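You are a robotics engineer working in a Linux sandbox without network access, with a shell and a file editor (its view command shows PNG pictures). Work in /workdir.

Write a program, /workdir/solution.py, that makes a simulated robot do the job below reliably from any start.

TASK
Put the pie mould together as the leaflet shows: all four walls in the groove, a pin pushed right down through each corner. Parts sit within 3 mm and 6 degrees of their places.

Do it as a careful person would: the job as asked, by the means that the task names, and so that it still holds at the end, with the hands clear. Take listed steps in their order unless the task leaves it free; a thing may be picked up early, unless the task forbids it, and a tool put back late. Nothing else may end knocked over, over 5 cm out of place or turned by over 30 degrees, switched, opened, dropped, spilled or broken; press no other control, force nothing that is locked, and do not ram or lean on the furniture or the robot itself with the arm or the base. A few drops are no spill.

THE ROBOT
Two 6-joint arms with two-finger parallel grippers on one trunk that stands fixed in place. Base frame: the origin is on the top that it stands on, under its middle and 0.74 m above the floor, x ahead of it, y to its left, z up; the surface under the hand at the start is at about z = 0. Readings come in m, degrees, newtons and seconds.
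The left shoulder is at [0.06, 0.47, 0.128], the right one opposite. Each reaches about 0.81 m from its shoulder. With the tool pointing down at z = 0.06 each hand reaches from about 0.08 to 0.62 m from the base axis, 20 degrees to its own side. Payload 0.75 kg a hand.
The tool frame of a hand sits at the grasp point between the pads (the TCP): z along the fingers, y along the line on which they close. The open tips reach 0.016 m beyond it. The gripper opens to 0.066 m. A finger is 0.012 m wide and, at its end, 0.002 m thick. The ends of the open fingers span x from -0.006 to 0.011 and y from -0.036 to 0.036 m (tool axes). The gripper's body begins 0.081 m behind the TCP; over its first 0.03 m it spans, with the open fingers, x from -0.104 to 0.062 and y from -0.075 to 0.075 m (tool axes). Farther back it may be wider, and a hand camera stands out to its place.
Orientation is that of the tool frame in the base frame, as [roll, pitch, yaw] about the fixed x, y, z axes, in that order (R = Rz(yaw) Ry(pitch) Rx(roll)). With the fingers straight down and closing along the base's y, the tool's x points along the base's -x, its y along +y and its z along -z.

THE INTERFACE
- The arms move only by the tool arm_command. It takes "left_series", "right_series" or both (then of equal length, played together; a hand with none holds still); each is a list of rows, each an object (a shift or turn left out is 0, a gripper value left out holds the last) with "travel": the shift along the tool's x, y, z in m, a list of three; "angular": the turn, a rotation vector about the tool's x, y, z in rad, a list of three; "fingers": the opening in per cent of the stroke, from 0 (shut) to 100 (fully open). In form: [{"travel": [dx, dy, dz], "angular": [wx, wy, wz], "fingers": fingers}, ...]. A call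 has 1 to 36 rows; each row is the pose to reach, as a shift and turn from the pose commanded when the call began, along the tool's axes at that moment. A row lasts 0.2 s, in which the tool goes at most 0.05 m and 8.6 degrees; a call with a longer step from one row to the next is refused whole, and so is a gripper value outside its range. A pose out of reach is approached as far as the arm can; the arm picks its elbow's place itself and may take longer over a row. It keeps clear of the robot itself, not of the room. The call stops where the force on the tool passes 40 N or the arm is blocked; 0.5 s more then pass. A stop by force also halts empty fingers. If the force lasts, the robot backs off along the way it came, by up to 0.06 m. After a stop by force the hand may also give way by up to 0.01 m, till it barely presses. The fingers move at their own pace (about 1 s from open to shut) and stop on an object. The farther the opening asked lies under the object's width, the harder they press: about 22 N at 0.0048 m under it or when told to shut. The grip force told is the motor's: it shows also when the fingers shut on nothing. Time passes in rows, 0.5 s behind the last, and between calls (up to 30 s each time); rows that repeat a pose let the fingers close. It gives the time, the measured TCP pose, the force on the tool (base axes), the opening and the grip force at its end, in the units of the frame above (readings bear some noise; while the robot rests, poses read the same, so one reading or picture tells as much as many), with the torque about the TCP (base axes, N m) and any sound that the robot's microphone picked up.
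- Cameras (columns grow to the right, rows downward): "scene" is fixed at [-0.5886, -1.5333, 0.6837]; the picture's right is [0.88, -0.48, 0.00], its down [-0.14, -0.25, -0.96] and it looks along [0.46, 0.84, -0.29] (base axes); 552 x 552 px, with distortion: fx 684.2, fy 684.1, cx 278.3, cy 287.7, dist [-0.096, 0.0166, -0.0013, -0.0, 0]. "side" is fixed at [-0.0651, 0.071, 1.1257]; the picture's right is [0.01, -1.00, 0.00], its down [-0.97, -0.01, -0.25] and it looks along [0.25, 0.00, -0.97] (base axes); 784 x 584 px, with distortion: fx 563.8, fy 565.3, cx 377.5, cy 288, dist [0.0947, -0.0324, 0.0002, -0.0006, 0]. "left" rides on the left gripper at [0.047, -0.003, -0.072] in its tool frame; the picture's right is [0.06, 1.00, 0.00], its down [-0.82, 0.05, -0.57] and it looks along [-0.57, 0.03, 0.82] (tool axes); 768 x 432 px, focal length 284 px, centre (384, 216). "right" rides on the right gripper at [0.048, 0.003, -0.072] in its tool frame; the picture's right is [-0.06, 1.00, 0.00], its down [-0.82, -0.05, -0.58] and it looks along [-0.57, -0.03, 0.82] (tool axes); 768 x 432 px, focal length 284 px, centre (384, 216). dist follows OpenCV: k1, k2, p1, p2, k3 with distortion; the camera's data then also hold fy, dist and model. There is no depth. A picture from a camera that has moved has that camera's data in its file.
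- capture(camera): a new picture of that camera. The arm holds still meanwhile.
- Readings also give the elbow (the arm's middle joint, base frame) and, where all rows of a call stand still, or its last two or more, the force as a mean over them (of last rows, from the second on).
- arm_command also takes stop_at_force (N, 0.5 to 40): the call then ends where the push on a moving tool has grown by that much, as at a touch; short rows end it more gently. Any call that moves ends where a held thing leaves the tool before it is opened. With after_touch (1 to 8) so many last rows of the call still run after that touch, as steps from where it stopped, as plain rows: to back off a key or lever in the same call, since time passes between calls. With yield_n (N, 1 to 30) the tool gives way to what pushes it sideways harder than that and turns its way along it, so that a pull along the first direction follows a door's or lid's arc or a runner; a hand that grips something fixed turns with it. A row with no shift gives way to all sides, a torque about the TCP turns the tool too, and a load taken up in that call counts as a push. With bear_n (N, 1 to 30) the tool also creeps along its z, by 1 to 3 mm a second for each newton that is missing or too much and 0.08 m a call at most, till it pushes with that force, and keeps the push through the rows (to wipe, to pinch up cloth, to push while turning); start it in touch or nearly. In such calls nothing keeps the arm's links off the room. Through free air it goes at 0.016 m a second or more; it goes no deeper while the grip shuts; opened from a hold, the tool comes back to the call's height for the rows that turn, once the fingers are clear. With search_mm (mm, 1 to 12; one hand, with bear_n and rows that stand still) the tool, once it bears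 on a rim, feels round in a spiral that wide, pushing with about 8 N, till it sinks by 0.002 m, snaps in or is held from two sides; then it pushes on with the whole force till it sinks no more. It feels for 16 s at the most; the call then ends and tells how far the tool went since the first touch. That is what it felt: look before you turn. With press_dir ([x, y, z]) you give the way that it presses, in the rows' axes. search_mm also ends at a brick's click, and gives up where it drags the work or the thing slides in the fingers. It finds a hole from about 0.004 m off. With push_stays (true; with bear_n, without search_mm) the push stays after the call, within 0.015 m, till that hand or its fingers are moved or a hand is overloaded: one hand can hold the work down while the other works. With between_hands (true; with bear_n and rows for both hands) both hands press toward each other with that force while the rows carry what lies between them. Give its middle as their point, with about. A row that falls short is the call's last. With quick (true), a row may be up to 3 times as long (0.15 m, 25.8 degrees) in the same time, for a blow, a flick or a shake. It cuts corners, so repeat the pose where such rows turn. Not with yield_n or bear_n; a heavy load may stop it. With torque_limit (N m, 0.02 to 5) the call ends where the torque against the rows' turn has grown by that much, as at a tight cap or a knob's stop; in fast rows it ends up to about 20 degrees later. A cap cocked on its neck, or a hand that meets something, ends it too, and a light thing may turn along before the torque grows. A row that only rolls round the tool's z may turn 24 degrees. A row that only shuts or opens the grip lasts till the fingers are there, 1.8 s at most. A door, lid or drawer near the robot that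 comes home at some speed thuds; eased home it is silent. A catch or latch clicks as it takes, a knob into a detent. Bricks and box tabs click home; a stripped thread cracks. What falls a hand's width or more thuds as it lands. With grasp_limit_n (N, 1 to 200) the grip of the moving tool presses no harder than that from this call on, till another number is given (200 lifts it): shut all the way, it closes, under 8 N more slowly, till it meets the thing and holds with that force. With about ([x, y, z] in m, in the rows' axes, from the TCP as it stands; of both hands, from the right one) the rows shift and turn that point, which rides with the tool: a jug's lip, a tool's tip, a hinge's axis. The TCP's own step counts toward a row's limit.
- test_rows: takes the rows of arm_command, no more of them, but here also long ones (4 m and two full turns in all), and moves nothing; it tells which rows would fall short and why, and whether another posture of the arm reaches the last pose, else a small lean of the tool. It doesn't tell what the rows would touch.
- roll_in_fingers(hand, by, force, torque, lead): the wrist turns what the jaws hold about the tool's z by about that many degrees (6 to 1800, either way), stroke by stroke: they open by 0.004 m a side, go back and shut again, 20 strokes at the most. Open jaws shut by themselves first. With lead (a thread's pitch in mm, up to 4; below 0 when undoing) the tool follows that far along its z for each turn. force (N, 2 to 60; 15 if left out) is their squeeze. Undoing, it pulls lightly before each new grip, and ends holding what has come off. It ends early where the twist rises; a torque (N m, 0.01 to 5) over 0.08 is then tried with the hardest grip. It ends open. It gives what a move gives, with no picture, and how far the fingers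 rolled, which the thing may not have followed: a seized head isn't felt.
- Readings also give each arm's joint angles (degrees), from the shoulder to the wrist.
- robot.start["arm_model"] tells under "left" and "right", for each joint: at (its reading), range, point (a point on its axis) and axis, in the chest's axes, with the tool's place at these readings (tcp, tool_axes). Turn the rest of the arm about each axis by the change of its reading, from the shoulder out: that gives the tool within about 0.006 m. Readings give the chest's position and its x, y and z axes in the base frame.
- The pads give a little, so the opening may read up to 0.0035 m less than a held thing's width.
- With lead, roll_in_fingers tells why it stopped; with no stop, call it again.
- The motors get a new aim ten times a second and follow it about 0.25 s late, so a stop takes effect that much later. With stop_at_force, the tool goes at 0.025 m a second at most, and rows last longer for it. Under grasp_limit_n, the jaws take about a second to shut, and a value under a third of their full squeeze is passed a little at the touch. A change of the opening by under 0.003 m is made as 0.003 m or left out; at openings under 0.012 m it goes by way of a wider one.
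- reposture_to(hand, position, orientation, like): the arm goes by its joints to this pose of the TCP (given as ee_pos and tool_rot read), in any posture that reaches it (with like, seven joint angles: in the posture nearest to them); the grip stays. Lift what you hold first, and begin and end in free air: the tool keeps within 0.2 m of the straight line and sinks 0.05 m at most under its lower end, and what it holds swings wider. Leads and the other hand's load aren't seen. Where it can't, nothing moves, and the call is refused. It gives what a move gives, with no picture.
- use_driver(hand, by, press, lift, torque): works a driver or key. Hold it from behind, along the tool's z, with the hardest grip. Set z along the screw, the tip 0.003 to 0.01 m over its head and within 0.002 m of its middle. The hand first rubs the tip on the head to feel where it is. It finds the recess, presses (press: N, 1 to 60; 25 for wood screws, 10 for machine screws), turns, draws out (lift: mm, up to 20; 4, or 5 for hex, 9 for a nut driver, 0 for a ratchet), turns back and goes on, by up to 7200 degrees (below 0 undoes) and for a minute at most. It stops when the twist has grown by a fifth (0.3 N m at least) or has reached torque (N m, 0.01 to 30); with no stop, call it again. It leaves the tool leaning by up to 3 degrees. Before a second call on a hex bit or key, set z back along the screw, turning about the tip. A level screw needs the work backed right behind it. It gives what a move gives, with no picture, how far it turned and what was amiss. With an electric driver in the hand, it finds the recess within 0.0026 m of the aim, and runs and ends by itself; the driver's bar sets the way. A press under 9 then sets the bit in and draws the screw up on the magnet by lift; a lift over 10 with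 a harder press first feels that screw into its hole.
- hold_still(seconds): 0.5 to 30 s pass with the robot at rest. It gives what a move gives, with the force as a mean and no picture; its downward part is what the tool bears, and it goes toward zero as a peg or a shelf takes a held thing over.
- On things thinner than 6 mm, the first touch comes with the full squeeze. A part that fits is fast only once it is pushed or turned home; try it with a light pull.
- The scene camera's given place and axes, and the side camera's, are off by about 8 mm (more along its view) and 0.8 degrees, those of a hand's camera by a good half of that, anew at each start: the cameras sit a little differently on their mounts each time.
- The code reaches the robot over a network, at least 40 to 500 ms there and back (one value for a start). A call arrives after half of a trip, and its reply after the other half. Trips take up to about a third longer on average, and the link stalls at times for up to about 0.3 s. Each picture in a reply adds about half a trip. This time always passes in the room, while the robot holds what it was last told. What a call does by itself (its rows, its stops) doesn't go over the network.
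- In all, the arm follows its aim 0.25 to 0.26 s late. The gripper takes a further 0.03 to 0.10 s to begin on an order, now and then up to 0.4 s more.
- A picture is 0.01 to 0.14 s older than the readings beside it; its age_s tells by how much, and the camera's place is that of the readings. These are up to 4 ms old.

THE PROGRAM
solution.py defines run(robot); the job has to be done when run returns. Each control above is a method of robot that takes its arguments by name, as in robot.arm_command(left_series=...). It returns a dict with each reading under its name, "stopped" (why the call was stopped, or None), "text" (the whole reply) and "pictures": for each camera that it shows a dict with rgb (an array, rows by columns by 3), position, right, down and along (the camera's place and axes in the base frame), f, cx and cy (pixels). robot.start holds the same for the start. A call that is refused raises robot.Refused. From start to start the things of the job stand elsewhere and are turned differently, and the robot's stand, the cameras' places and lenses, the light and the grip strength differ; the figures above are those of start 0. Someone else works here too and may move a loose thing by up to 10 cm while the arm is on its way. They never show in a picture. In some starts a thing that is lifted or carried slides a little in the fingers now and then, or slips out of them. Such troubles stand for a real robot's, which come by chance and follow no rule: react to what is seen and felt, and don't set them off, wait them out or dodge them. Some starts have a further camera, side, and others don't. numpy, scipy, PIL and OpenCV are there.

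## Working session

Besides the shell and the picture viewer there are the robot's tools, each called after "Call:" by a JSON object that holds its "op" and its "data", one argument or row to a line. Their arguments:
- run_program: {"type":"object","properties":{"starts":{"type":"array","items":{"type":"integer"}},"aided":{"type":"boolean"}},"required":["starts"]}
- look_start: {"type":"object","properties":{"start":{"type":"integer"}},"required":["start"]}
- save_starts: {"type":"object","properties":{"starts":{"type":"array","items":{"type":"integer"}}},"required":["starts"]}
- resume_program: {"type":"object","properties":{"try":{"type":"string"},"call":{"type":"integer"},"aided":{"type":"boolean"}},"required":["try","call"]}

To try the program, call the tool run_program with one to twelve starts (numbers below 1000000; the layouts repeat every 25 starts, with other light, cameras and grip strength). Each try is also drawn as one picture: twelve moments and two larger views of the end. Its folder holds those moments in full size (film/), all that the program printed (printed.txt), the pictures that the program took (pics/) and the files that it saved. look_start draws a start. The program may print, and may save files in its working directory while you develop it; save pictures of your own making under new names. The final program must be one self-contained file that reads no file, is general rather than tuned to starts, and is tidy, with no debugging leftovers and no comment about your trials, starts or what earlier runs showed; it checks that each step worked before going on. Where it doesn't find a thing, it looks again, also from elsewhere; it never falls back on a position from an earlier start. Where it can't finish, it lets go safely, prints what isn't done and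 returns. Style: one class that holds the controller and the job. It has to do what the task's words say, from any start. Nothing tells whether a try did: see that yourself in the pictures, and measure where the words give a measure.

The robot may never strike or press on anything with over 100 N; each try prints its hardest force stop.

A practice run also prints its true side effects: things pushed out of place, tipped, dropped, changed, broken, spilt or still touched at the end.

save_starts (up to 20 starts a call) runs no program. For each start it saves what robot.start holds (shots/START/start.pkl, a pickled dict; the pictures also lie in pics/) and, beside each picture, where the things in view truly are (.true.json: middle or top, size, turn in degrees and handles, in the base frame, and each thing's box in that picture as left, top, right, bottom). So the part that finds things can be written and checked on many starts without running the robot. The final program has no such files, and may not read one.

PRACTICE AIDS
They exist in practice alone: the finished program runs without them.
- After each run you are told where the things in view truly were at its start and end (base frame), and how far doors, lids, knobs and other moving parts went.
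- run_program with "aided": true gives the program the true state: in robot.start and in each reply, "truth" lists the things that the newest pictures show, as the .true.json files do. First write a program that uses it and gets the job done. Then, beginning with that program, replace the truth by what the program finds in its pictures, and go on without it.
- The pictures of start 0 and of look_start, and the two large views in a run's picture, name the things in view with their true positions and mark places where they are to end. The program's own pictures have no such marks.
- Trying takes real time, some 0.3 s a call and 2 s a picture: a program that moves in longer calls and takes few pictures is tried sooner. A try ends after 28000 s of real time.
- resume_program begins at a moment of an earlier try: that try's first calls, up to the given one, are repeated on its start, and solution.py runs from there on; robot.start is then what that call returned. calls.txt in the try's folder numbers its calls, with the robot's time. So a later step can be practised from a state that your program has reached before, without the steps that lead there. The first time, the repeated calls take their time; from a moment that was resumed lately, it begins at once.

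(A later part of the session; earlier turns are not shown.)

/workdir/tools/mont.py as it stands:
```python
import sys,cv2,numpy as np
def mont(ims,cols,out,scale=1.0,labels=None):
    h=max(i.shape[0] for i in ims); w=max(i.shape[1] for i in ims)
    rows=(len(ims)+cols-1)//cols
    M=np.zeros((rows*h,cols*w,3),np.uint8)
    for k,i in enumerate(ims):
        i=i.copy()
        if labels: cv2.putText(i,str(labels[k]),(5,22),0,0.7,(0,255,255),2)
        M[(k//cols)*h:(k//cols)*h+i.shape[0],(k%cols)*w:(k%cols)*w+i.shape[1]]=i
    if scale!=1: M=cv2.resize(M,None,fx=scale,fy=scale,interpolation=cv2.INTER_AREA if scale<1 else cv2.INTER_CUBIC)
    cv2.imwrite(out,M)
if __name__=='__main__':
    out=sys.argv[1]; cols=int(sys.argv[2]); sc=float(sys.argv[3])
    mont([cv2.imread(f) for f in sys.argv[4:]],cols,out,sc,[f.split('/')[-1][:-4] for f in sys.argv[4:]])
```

View /workdir/view/m.png

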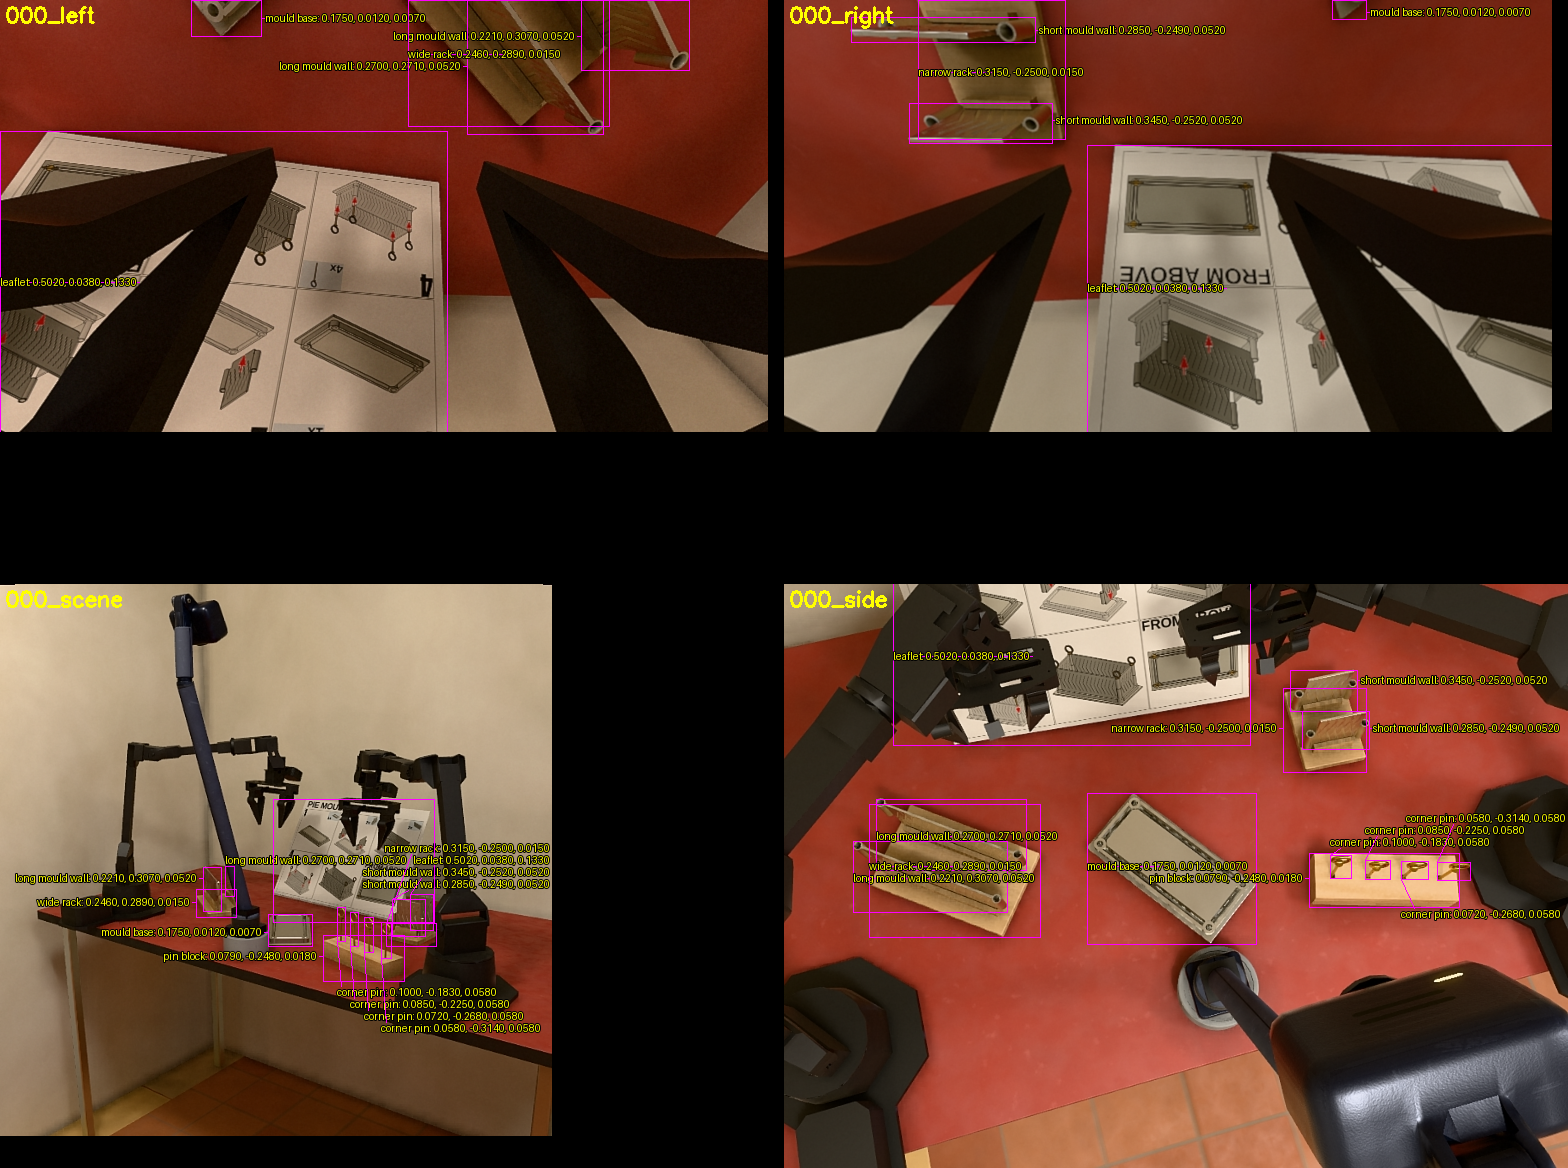

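View /workdir/view/parts.png

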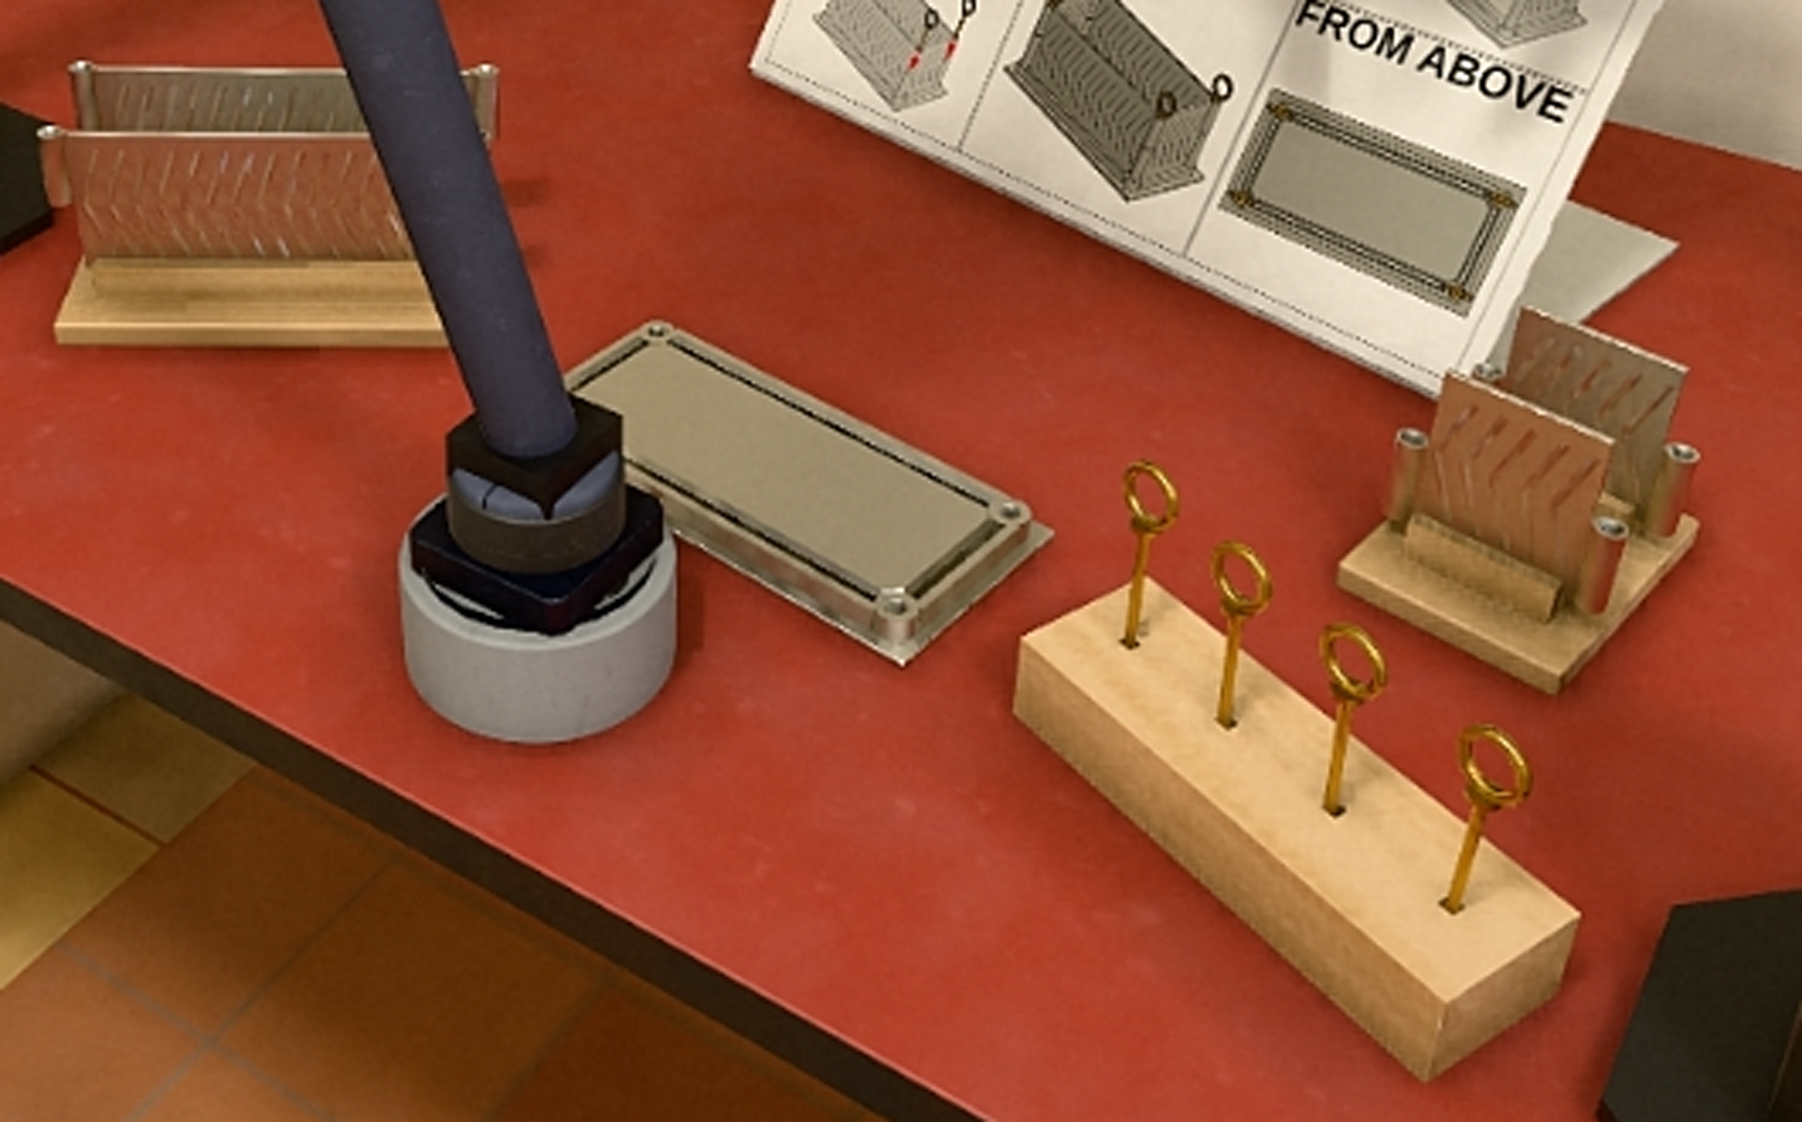

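```bash
cd /workdir
cat > tools/xlib.py <<'E'
import numpy as np, pickle, time, os
from scipy.spatial.transform import Rotation as Ro
def T(R=None,p=None):
    M=np.eye(4)
    if R is not None: M[:3,:3]=R
    if p is not None: M[:3,3]=p
    return M
def down(yaw,tilt=0):
    # yaw: direction (deg) in which the camera looks (tool -x); tilt>0 leans the fingers forward
    return Ro.from_euler('z',yaw,degrees=True).as_matrix()@Ro.from_euler('y',-tilt,degrees=True).as_matrix()@np.diag([-1.,1,-1])
class X:
    def __init__(s,robot):
        s.r=robot; s.last=robot.start; s.log=[]; s.n=0
    def pose(s,h):
        return T(Ro.from_euler('xyz',s.last[h+'_tool_rot'],degrees=True).as_matrix(),s.last[h+'_ee_pos'])
    def call(s,name,**k):
        t=time.time()
        r=getattr(s.r,name)(**k)
        if 'left_ee_pos' in r: s.last=r
        s.log.append((name,k,r)); return r
    def rel(s,h,dp,dr=(0,0,0),fingers=None,step=0.03,hold=0,**k):
        P=s.pose(h); d=P[:3,:3].T@np.array(dp,float); w=P[:3,:3].T@np.array(dr,float)
        n=int(max(1,np.ceil(np.linalg.norm(d)/step),np.ceil(np.linalg.norm(w)/0.12)))
        rows=[dict(travel=list(map(float,d*i/n)),angular=list(map(float,w*i/n))) for i in range(1,n+1)]
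        rows+= [dict(rows[-1]) for _ in range(hold)]
        if fingers is not None:
            for r in rows: r['fingers']=fingers
        return s.call('arm_command',**{h+'_series':rows},**k)
    def go(s,h,p,R,fingers=None,it=1,**k):
        for i in range(it):
            P=s.pose(h)
            r=s.rel(h,np.array(p)-P[:3,3],Ro.from_matrix(R@P[:3,:3].T).as_rotvec(),fingers,**k)
        P=s.pose(h)
        print('go',h,np.round(p,3),'err',np.round((P[:3,3]-p)*1000,1),np.round(np.degrees(Ro.from_matrix(P[:3,:3]@R.T).as_rotvec()),1),r['stopped'],r[h+'_force'],r['clock'],r[h+'_joint angles'])
        return r
    def cap(s,c):
        return s.call('capture',camera=c)
    def save(s,f='log.pkl'):
        pickle.dump((s.r.start,s.log),open(f,'wb'))
E
cat > /tmp/e.py <<'E'
def run(robot):
    print(os.getcwd(), [a for a in dir(robot) if not a.startswith('_')])
    x=X(robot)
    print(robot.start.get('truth'))
    r=x.go('left',[0.18,0.10,0.2],down(-30))
    print(r['text'], r.keys(), list(r['pictures']))
    r=x.cap('left'); print(r['text'], r.keys())
    for p,R in [([0.2,0.02,0.14],down(0)),([0.2,0.02,0.08],down(0)),([0.16,0.04,0.1],down(-90)),([0.16,0.09,0.03],down(-90)),([0.16,0.0,0.03],down(-90)),([0.16,0.0,0.17],down(-90)),([0.16,0.28,0.17],down(-81)),([0.135,0.29,0.12],down(-81)),([0.135,0.29,0.2],down(-81)),([0.12,0.275,0.16],down(9)),([0.12,0.275,0.125],down(9))]:
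        x.go('left',p,R,it=2); x.cap('left')
    x.go('left',[0.3,0.4,0.25],down(0))
    for p,R in [([0.3,-0.35,0.2],down(0)),([0.26,-0.28,0.15],down(29)),([0.24,-0.3,0.115],down(29)),([0.26,-0.29,0.115],down(119)),([0.2,-0.25,0.2],down(90)),([0.04,-0.19,0.17],down(85)),([0.04,-0.17,0.14],down(20))]:
        x.go('right',p,R,it=2); x.cap('right')
    x.save()
E
cat tools/xlib.py /tmp/e.py > solution.py
```

```text
(no output)
```

Call:
{"op": "run_program", "data": {
  "starts": [0],
  "aided": true
}}

```text
start 0: the program ran to its end; ended at 53 s after 57 calls; force stops 0; side effects: none; picture: runs/004_start0/film.png
truly, at the start (base frame, m): mould base middle [0.159, 0.019, 0.007], turned 88.0 degrees; short mould wall middle [0.26, -0.29, 0.052], turned -61.0 degrees; long mould wall middle [0.132, 0.275, 0.052], turned -81.0 degrees; short mould wall middle [0.312, -0.261, 0.052], turned -61.0 degrees; long mould wall middle [0.191, 0.285, 0.052], turned -81.0 degrees; corner pin middle [0.042, -0.1, 0.058], turned -95.0 degrees; corner pin middle [0.035, -0.145, 0.058], turned -95.0 degrees; corner pin middle [0.031, -0.19, 0.058], turned -95.0 degrees; corner pin middle [0.027, -0.237, 0.058], turned -95.0 degrees; narrow rack middle [0.286, -0.276, 0.015], turned -61.0 degrees; wide rack middle [0.161, 0.28, 0.015], turned -81.0 degrees; leaflet middle [0.491, -0.119, 0.133], turned -94.0 degrees
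truly, at the end (base frame, m): mould base middle [0.159, 0.019, 0.007], turned 88.0 degrees; short mould wall middle [0.26, -0.29, 0.052], turned -61.0 degrees; long mould wall middle [0.132, 0.275, 0.052], turned -81.0 degrees; short mould wall middle [0.312, -0.261, 0.052], turned -61.0 degrees; long mould wall middle [0.191, 0.285, 0.052], turned -81.0 degrees; corner pin middle [0.042, -0.1, 0.058], turned -95.0 degrees; corner pin middle [0.035, -0.145, 0.058], turned -95.0 degrees; corner pin middle [0.031, -0.19, 0.058], turned -95.0 degrees; corner pin middle [0.027, -0.237, 0.058], turned -95.0 degrees; pin block middle [0.034, -0.169, 0.018], turned -95.0 degrees; narrow rack middle [0.286, -0.276, 0.015], turned -61.0 degrees; wide rack middle [0.161, 0.28, 0.015], turned -81.0 degrees; leaflet middle [0.491, -0.119, 0.133], turned -94.0 degrees
  0.3] None [-0.5, 3.6, -0.7] 5.0 [72.6, 23.7, 0.0, 73.9, 0.0, 82.4, 72.9]
go left [0.2  0.02 0.08] err [-1.6 -0.6 -0.7] [-0.1  0.1  0. ] None [0.1, -0.5, 2.6] 6.9 [72.8, 26.2, 0.0, 81.7, 0.2, 72.1, 72.8]
go left [0.16 0.04 0.1 ] err [0.6 0.2 0.4] [-0.  -0.1 -0.2] None [1.2, -3.6, 0.8] 11.1 [76.8, 19.3, 0.0, 88.4, -0.1, 72.3, -13.3]
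go left [0.16 0.09 0.03] err [ 0.8 -0.2  1.3] [-0.7  0.  -0.2] None [0.2, -2.6, -0.3] 13.2 [75.1, 16.5, 0.0, 107.5, 0.2, 55.4, -15.3]
go left [0.16 0.   0.03] err [ 0.8 -0.9 -0.5] [-0.1 -0.1  0.2] None [-0.8, 3.9, 1.0] 15.2 [78.0, 31.6, 0.0, 82.7, -0.1, 65.7, -11.9]
go left [0.16 0.   0.17] err [-0.4 -0.9 -0.8] [0.2 0.1 0.1] None [0.5, -0.2, -2.0] 17.7 [78.0, 25.3, 0.0, 65.7, 0.1, 89.3, -11.9]
go left [0.16 0.28 0.17] err [1.5 1.6 2.9] [-0.7 -0.3  0.2] None [-0.2, 0.0, 1.3] 21.2 [61.7, -27.2, 0.0, 126.7, 0.0, 79.8, -19.2]
go left [0.135 0.29  0.12 ] err [-0.5 -0.4 -0.8] [0.3 0.1 0.3] None [1.3, -1.9, 1.6] 23.0 [67.5, -27.4, 0.0, 137.4, 0.0, 70.3, -13.3]
go left [0.135 0.29  0.2  ] err [-1.   0.3  2.2] [-0.3 -0.1 -0.2] None [-1.2, 0.6, -1.9] 25.1 [67.7, -31.6, 0.0, 124.1, -0.1, 87.3, -13.6]
go left [0.12  0.275 0.16 ] err [-0.1 -0.6 -0.1] [-0.1 -0.1  0.1] None [0.9, -0.5, -0.3] 29.3 [73.0, -28.3, 0.0, 130.0, 0.0, 78.2, 82.0]
go left [0.12  0.275 0.125] err [-0.5  0.  -1. ] [0.2 0.  0.1] None [0.5, 0.2, 1.2] 31.2 [73.1, -26.0, 0.0, 135.5, 0.0, 70.8, 82.1]
go left [0.3  0.4  0.25] err [-2.  -1.5 -5.4] [ 0.1  1.3 -0.3] None [-1.8, 0.1, -1.1] 33.6 [16.6, -20.0, 0.0, 107.4, 0.2, 94.0, 16.2]
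go right [ 0.3  -0.35  0.2 ] err [ 0.1  0.8 -1. ] [-0.3 -0.1  0.1] None [2.0, 0.6, 0.6] 36.2 [27.0, -16.7, 0.0, 113.1, -0.3, 83.6, 26.9]
go right [ 0.26 -0.28  0.15] err [-2.2  0.8 -1.6] [-0.2  0.2  0.2] None [-0.5, -0.6, 0.2] 38.6 [44.0, -13.4, 0.0, 120.0, 0.0, 73.8, 14.8]
go right [ 0.24  -0.3    0.115] err [ 0.3  0.2 -0.2] [ 0.1 -0.2  0.3] None [1.1, 1.3, -0.1] 40.5 [43.3, -16.5, 0.0, 129.7, 0.0, 66.7, 14.0]
go right [ 0.26  -0.29   0.115] err [0.5 0.  0.4] [ 0.  -0.1  0.2] None [-1.5, -1.4, -1.0] 44.7 [41.9, -12.4, 0.0, 125.7, -0.1, 66.7, -77.3]
go right [ 0.2  -0.25  0.2 ] err [0.  0.7 0.6] [-0.3  0.2 -0.1] None [0.8, -0.1, -1.9] 47.2 [57.6, -17.9, 0.0, 113.9, 0.0, 84.4, -32.4]
go right [ 0.04 -0.19  0.17] err [-1.8  0.9  0.4] [ 0.2 -0.2 -0.1] None [0.5, -1.7, 0.1] 49.8 [94.6, -13.5, 0.0, 115.7, -0.2, 77.7, 9.6]
go right [ 0.04 -0.17  0.14] err [1.5 1.6 1.5] [ 0.3  0.  -0.7] None [0.4, 0.8, 0.7] 53.2 [93.5, -8.3, 0.0, 116.2, 0.1, 71.8, 74.1]
```

```bash
cd /workdir; ls runs/004_start0 runs/004_start0/*/ | head -80; head -c 5000 runs/004_start0/printed.txt; head -5 runs/004_start0/calls.txt | cut -c1-300
```

```text
runs/004_start0:
calls.txt
film
film.png
log.pkl
pics
printed.txt
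solution.py

runs/004_start0/film/:
00_0s.png
01_5s.png
02_10s.png
03_17s.png
04_22s.png
05_29s.png
06_29s.png
07_34s.png
08_39s.png
09_44s.png
10_49s.png
11_53s.png

runs/004_start0/pics/:
000_left.json
000_left.png
000_right.json
000_right.png
000_scene.json
000_scene.png
000_side.json
000_side.png
002_left.json
002_left.png
006_left.json
006_left.png
009_left.json
009_left.png
013_left.json
013_left.png
016_left.json
016_left.png
019_left.json
019_left.png
023_left.json
023_left.png
026_left.json
026_left.png
030_left.json
030_left.png
033_left.json
033_left.png
037_left.json
037_left.png
040_left.json
040_left.png
045_right.json
045_right.png
048_right.json
048_right.png
052_right.json
052_right.png
056_right.json
056_right.png
059_right.json
059_right.png
063_right.json
063_right.png
066_right.json
066_right.png
/workdir/runs/004_start0 ['Refused', 'start']
[{'name': 'mould base', 'centre': [0.159, 0.019, 0.007], 'size': [0.212, 0.102, 0.014], 'yaw': 88.0, 'tilt': 0, 'foot_top_z': [0.0, 0.014]}, {'name': 'short mould wall', 'centre': [0.26, -0.29, 0.052], 'size': [0.085, 0.011, 0.08], 'yaw': -61.0, 'tilt': 0, 'foot_top_z': [0.012, 0.092]}, {'name': 'long mould wall', 'centre': [0.132, 0.275, 0.052], 'size': [0.195, 0.011, 0.08], 'yaw': -81.0, 'tilt': 0, 'foot_top_z': [0.012, 0.092]}, {'name': 'short mould wall', 'centre': [0.312, -0.261, 0.052], 'size': [0.085, 0.011, 0.08], 'yaw': -61.0, 'tilt': 0, 'foot_top_z': [0.012, 0.092]}, {'name': 'long mould wall', 'centre': [0.191, 0.285, 0.052], 'size': [0.195, 0.011, 0.08], 'yaw': -81.0, 'tilt': 0, 'foot_top_z': [0.012, 0.092]}, {'name': 'corner pin', 'centre': [0.042, -0.1, 0.058], 'size': [0.024, 0.01, 0.104], 'yaw': -95.0, 'tilt': 2, 'foot_top_z': [0.006, 0.11]}, {'name': 'corner pin', 'centre': [0.035, -0.145, 0.058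], 'size': [0.024, 0.01, 0.104], 'yaw': -95.0, 'tilt': 2, 'foot_top_z': [0.006, 0.11]}, {'name': 'corner pin', 'centre': [0.031, -0.19, 0.058], 'size': [0.024, 0.01, 0.104], 'yaw': -95.0, 'tilt': 2, 'foot_top_z': [0.006, 0.11]}, {'name': 'corner pin', 'centre': [0.027, -0.237, 0.058], 'size': [0.024, 0.01, 0.104], 'yaw': -95.0, 'tilt': 2, 'foot_top_z': [0.006, 0.11]}, {'name': 'narrow rack', 'centre': [0.286, -0.276, 0.015], 'size': [0.086, 0.12, 0.029], 'yaw': -61.0, 'tilt': 0, 'foot_top_z': [0.0, 0.029]}, {'name': 'wide rack', 'centre': [0.161, 0.28, 0.015], 'size': [0.19, 0.12, 0.029], 'yaw': -81.0, 'tilt': 0, 'foot_top_z': [0.0, 0.029]}, {'name': 'leaflet', 'centre': [0.491, -0.119, 0.133], 'size': [0.42, 0.193, 0.265], 'yaw': -94.0, 'tilt': 0, 'foot_top_z': [0.0, 0.265]}]
go left [0.18 0.1  0.2 ] err [ 0.   2.8 -1.8] [ 0.9 -0.3  0.1] None [-1.1, 3.1, -1.0] 2.6 [72.2, 5.8, 0.0, 88.5, -0.5, 86.5, 42.3]
clock: 2.6
left_ee_pos: [0.18, 0.1028, 0.1982]
left_tool_rot: [179.1, -0.2, 150.1]
left_force: [-1.1, 3.1, -1.0]
left_torque: [0.03, -0.01, 0.0]
left_width: 0.0661
left_grip_force: 0.1
left_joint angles: [72.2, 5.8, 0.0, 88.5, -0.5, 86.5, 42.3]
left_elbow: [0.0872, 0.3851, 0.42]
right_ee_pos: [0.3944, -0.4687, 0.2021]
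right_tool_rot: [-179.9, -1.2, -180.0]
right_force: [0.0, 0.7, 0.4]
right_torque: [0.01, -0.01, 0.04]
right_width: 0.0661
right_grip_force: 0.0
right_joint angles: [0.3, -3.7, 0.0, 99.4, -0.1, 85.5, 0.2]
right_elbow: [0.1001, -0.4699, 0.431]
left joints allow a turn about the tool's z of: [210.0, -130.0]
chest position: [0.0001, 0.0, 0.128]
chest axes: [[1.0, 0.0, 0.0], [0.0, 1.0, 0.0], [0.0, 0.0, 1.0]] dict_keys(['stopped', 'text', 'clock', 'left_ee_pos', 'left_tool_rot', 'left_force', 'left_torque', 'left_width', 'left_grip_force', 'left_joint angles', 'left_elbow', 'right_ee_pos', 'right_tool_rot', 'right_force', 'right_torque', 'right_width', 'right_grip_force', 'right_joint angles', 'right_elbow', "left joints allow a turn about the tool's z of", 'chest position', 'chest axes', 'truth', 'pictures']) []
taken dict_keys(['stopped', 'text', 'taken', 'truth', 'pictures'])
go left [0.2  0.02 0.14] err [ 1.3 -1.1 -0.4] [ 0.  -0.1  0.3] None [-0.5, 3.6, -0.7] 5.0 [72.6, 23.7, 0.0, 73.9, 0.0, 82.4, 72.9]
go left [0.2  0.02 0.08] err [-1.6 -0.6 -0.7] [-0.1  0.1  0. ] None [0.1, -0.5, 2.6] 6.9 [72.8, 26.2, 0.0, 81.7, 0.2, 72.1, 72.8]
go left [0.16 0.04 0.1 ] err [0.6 0.2 0.4] [-0.  -0.1 -0.2] None [1.2, -3.6, 0.8] 11.1 [76.8, 19.3, 0.0, 88.4, -0.1, 72.3, -13.3]
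go left [0.16 0.09 0.03] err [ 0.8 -0.2  1.3] [-0.7  0.  -0.2] None [0.2, -2.6, -0.3] 13.2 [75.1, 16.5, 0.0, 107.5, 0.2, 55.4, -15.3]
go left [0.16 0.   0.03] err [ 0.8 -0.9 -0.5] [-0.1 -0.1  0.2] None [-0.8, 3.9, 1.0] 15.2 [78.0, 31.6, 0.0, 82.7, -0.1, 65.7, -11.9]
go left [0.16 0.   0.17] err [-0.4 -0.9 -0.8] [0.2 0.1 0.1] None [0.5, -0.2, -2.0] 17.7 [78.0, 25.3, 0.0, 65.7, 0.1, 89.3, -11.9]
go left [0.16 0.28 0.17] err [1.5 1.6 2.9] [-0.7 -0.3  0.2] None [-0.2, 0.0, 1.3] 21.2 [61.7, -27.2, 0.0, 126.7, 0.0, 79.8, -19.2]
go left [0.135 0.29  0.12 ] err [-0.5 -0.4 -0.8] [0.3 0.1 0.3] None [1.3, -1.9, 1.6] 23.0 [67.5, -27.4, 0.0, 137.4, 0.0, 70.3, -13.3]
go left [0.135 0.29  0.2  ] err [-1.   0.3  2.2] [-0.3 -0.1 -0.2] None [-1.2, 0.6, -1.9] 25.1 [67.7, -31.6, 0.0, 124.1, -0.1, 87.3, -13.6]
go left [0.12  0.275 0.16 ] err [-0.1 -0.6 -0.1] [-0.1 -0.1  0.1] None [0.9, -0.5, -0.3] 29.3 [73.0, -28.3, 0.0, 130.0, 0.0, 78.2, 82.0]
go left [0.12  0.275 0.125] err [-0.5  0.  -1. ] [0.2 0.  0.1] None [0.5, 0.2, 1.2] 31.2 [73.1, -26.0, 0.0, 135.5, 0.0, 70.8, 82.1]
go left [0.3  0.4  0.25] err [-2.  -1.5 -5.4] [ 0.1  1.3 -0.3] None [-1.8, 0.1, -1.1] 33.6 [16.6, -20.0, 0.0, 107.4, 0.2, 94.0, 16.2]
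go right [ 0.3  -0.35  0.2 ] err [ 0.1  0.8 -1. ] [-0.3 -0.1  0.1] None [2.0, 0.6, 0.6] 36.2 [27.0, -16.7, 0.0, 113.1, -0.3, 83.6, 26.9]
go right [ 0.26 -0.28  0.15] err [-2.2  0.8 -1.6] [-0.2  0.2  0.2] None [-0.5, -0.6, 0.2] 38.6 [44.0, -13.4, 0.0, 120.0, 0.0, 73.8, 14.8]
go right [ 0.24  -0.3    0.115] er1 2.6 s arm_command
2 2.7 s capture
3 4.3 s arm_command
4 5.0 s arm_command
5 5.1 s capture
```

```bash
cd /workdir/runs/004_start0/pics; python3 /workdir/tools/mont.py /workdir/view/m.png 2 1.25 006_left.png 009_left.png 013_left.png 016_left.png 019_left.png 023_left.png;  python3 /workdir/tools/mont.py /workdir/view/m2.png 2 1.25 026_left.png 030_left.png 037_left.png 040_left.png 048_right.png 052_right.png 056_right.png 066_right.png
```

```text
(no output)
```

View /workdir/view/m.png

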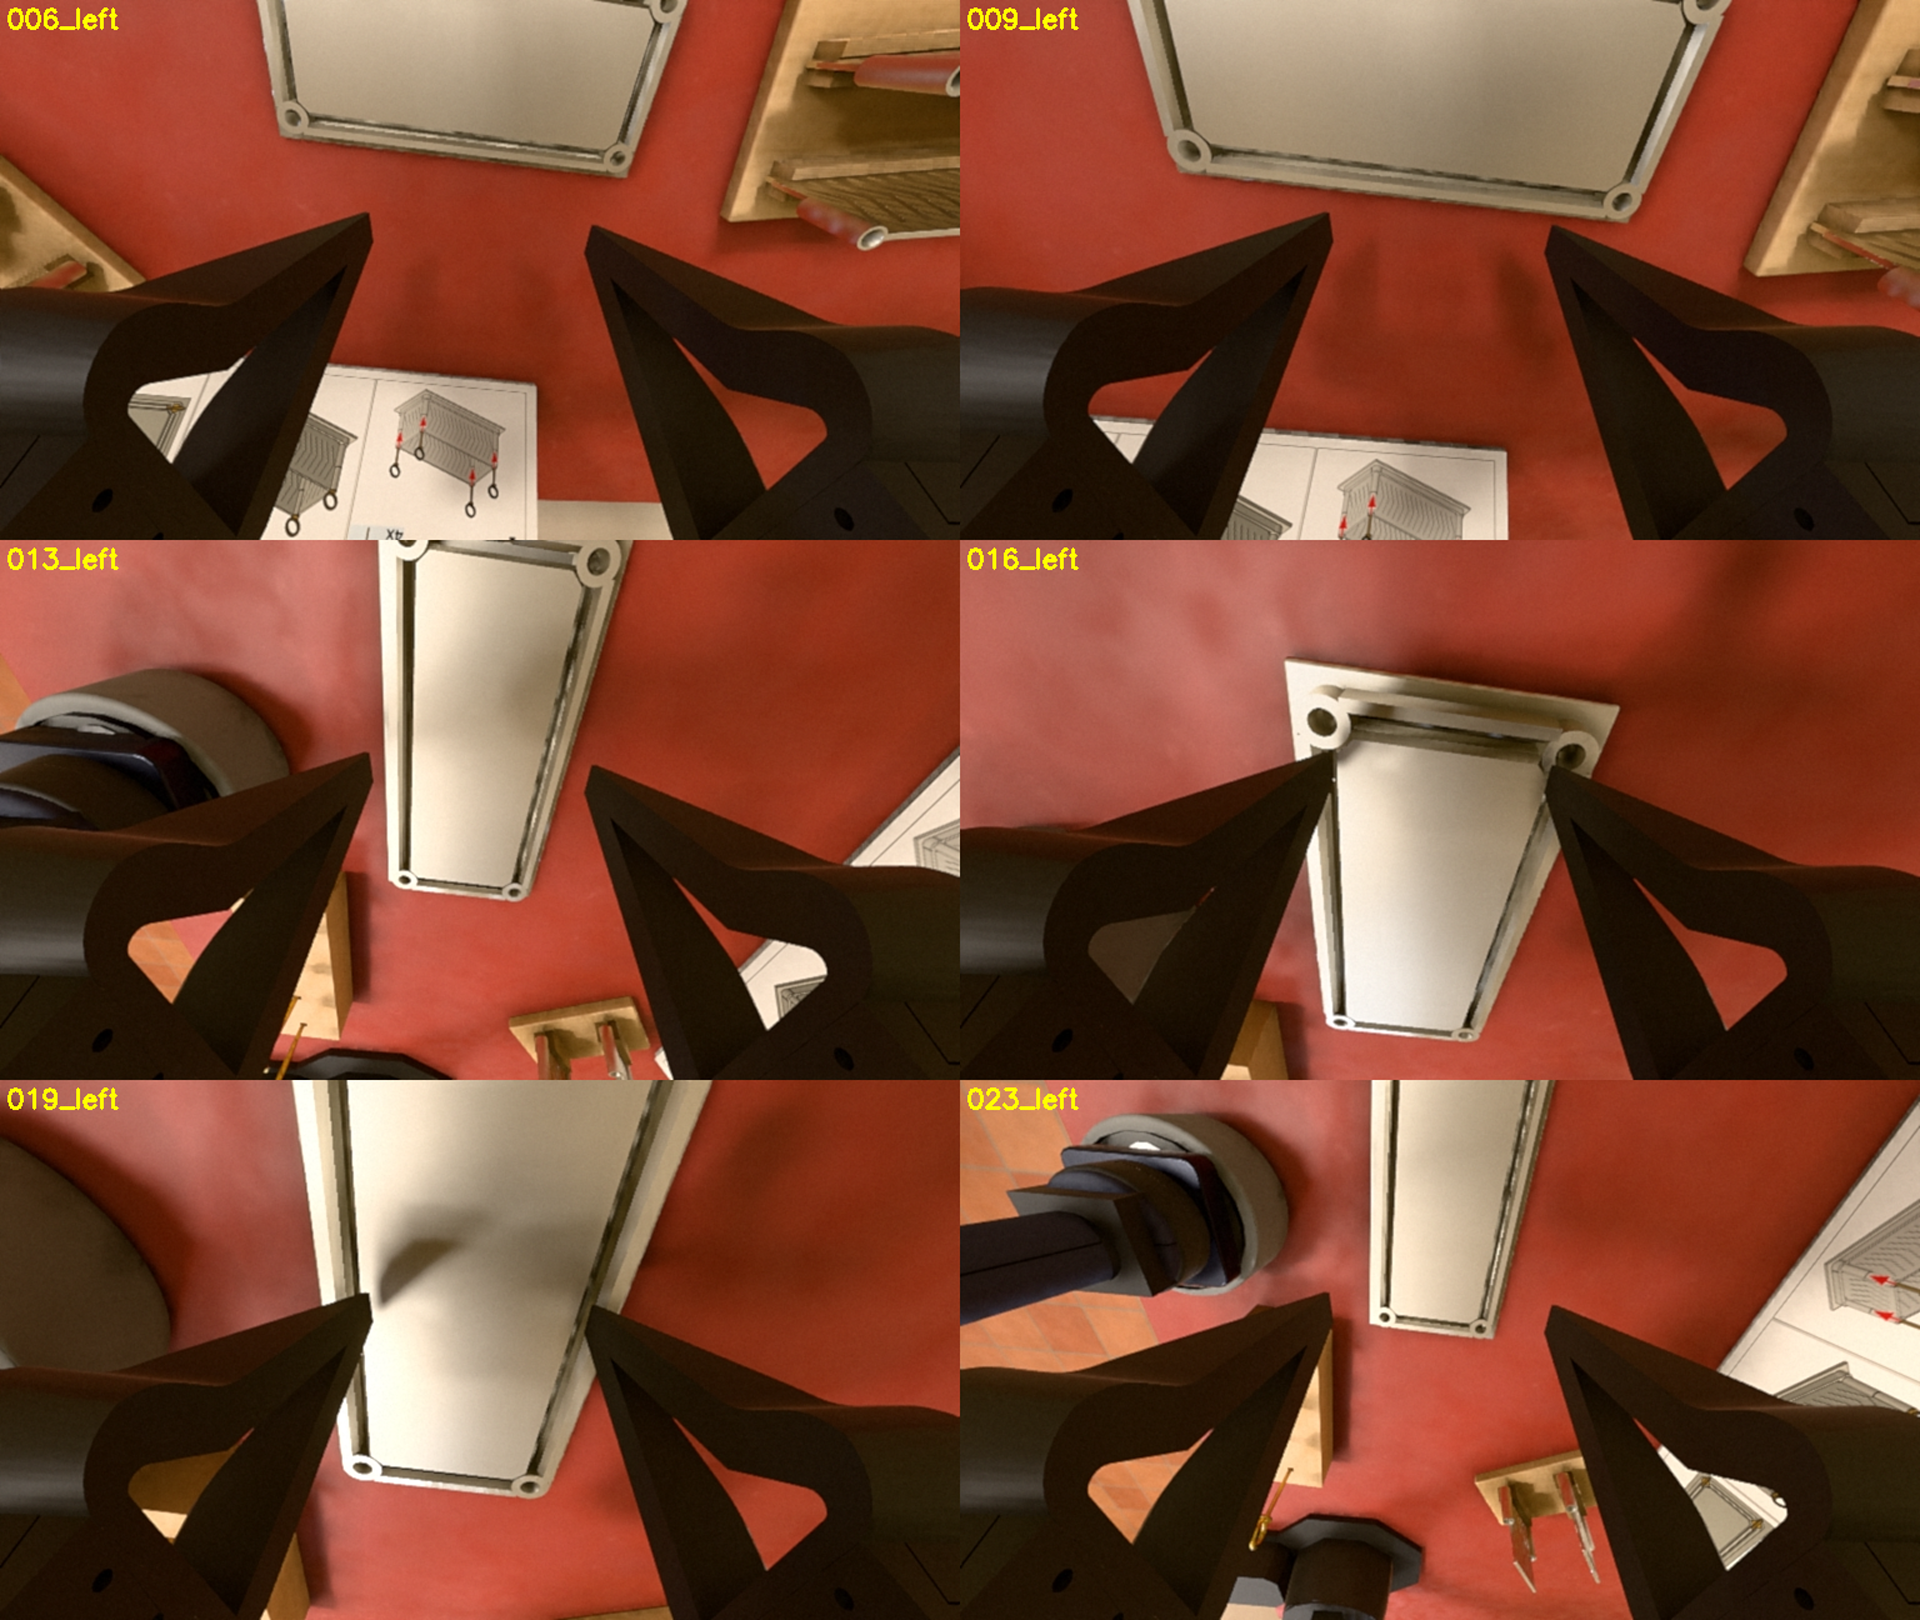

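View /workdir/view/m2.png

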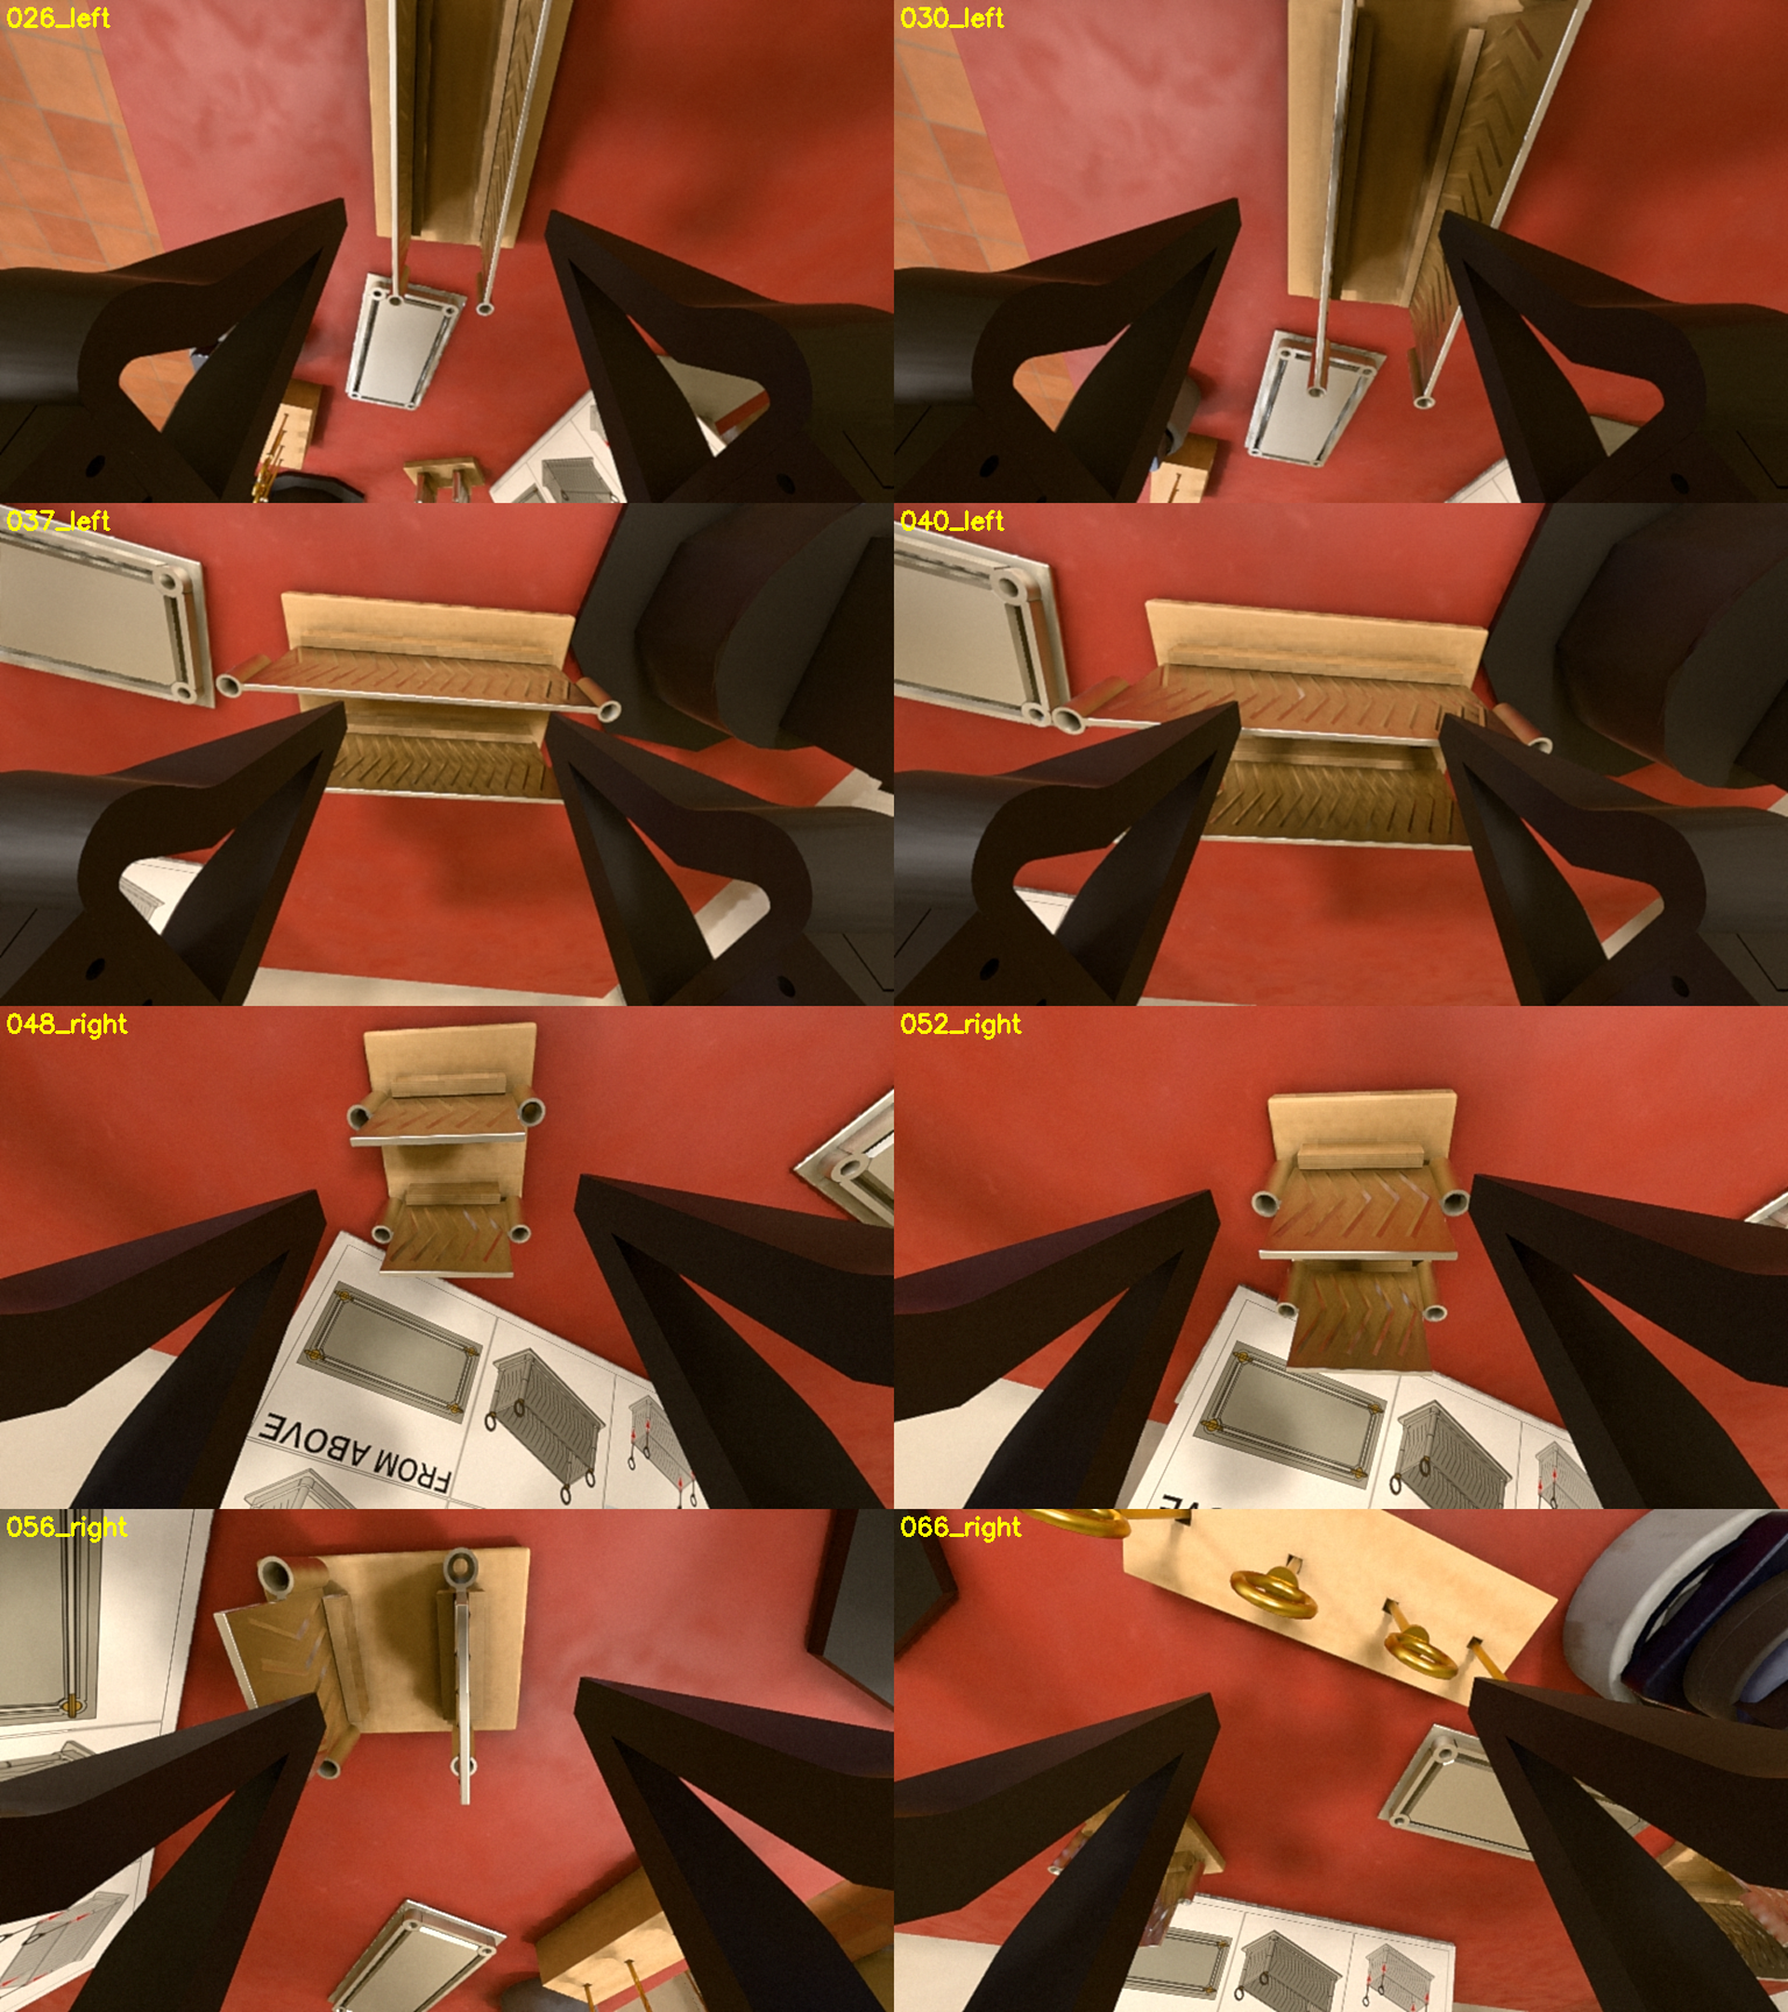

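```bash
cd /workdir; cat > tools/crop.py <<'E'
import sys,cv2,numpy as np
sys.path.insert(0,'/workdir/tools')
from mont import mont
# crop.py out cols scale file:x0,y0,x1,y1 ...
out=sys.argv[1]; cols=int(sys.argv[2]); sc=float(sys.argv[3]); ims=[]
for a in sys.argv[4:]:
    f,b=a.split(':'); x0,y0,x1,y1=map(int,b.split(','))
    ims.append(cv2.resize(cv2.imread(f)[y0:y1,x0:x1],None,fx=sc,fy=sc,interpolation=cv2.INTER_CUBIC))
mont(ims,cols,out)
E
cd runs/004_start0/pics; python3 ../../../tools/crop.py ../../../view/m.png 2 5 016_left.png:250,80,420,220 016_left.png:390,100,560,240 056_right.png:205,20,375,160 056_right.png:330,20,500,160
```

```text
(no output)
```

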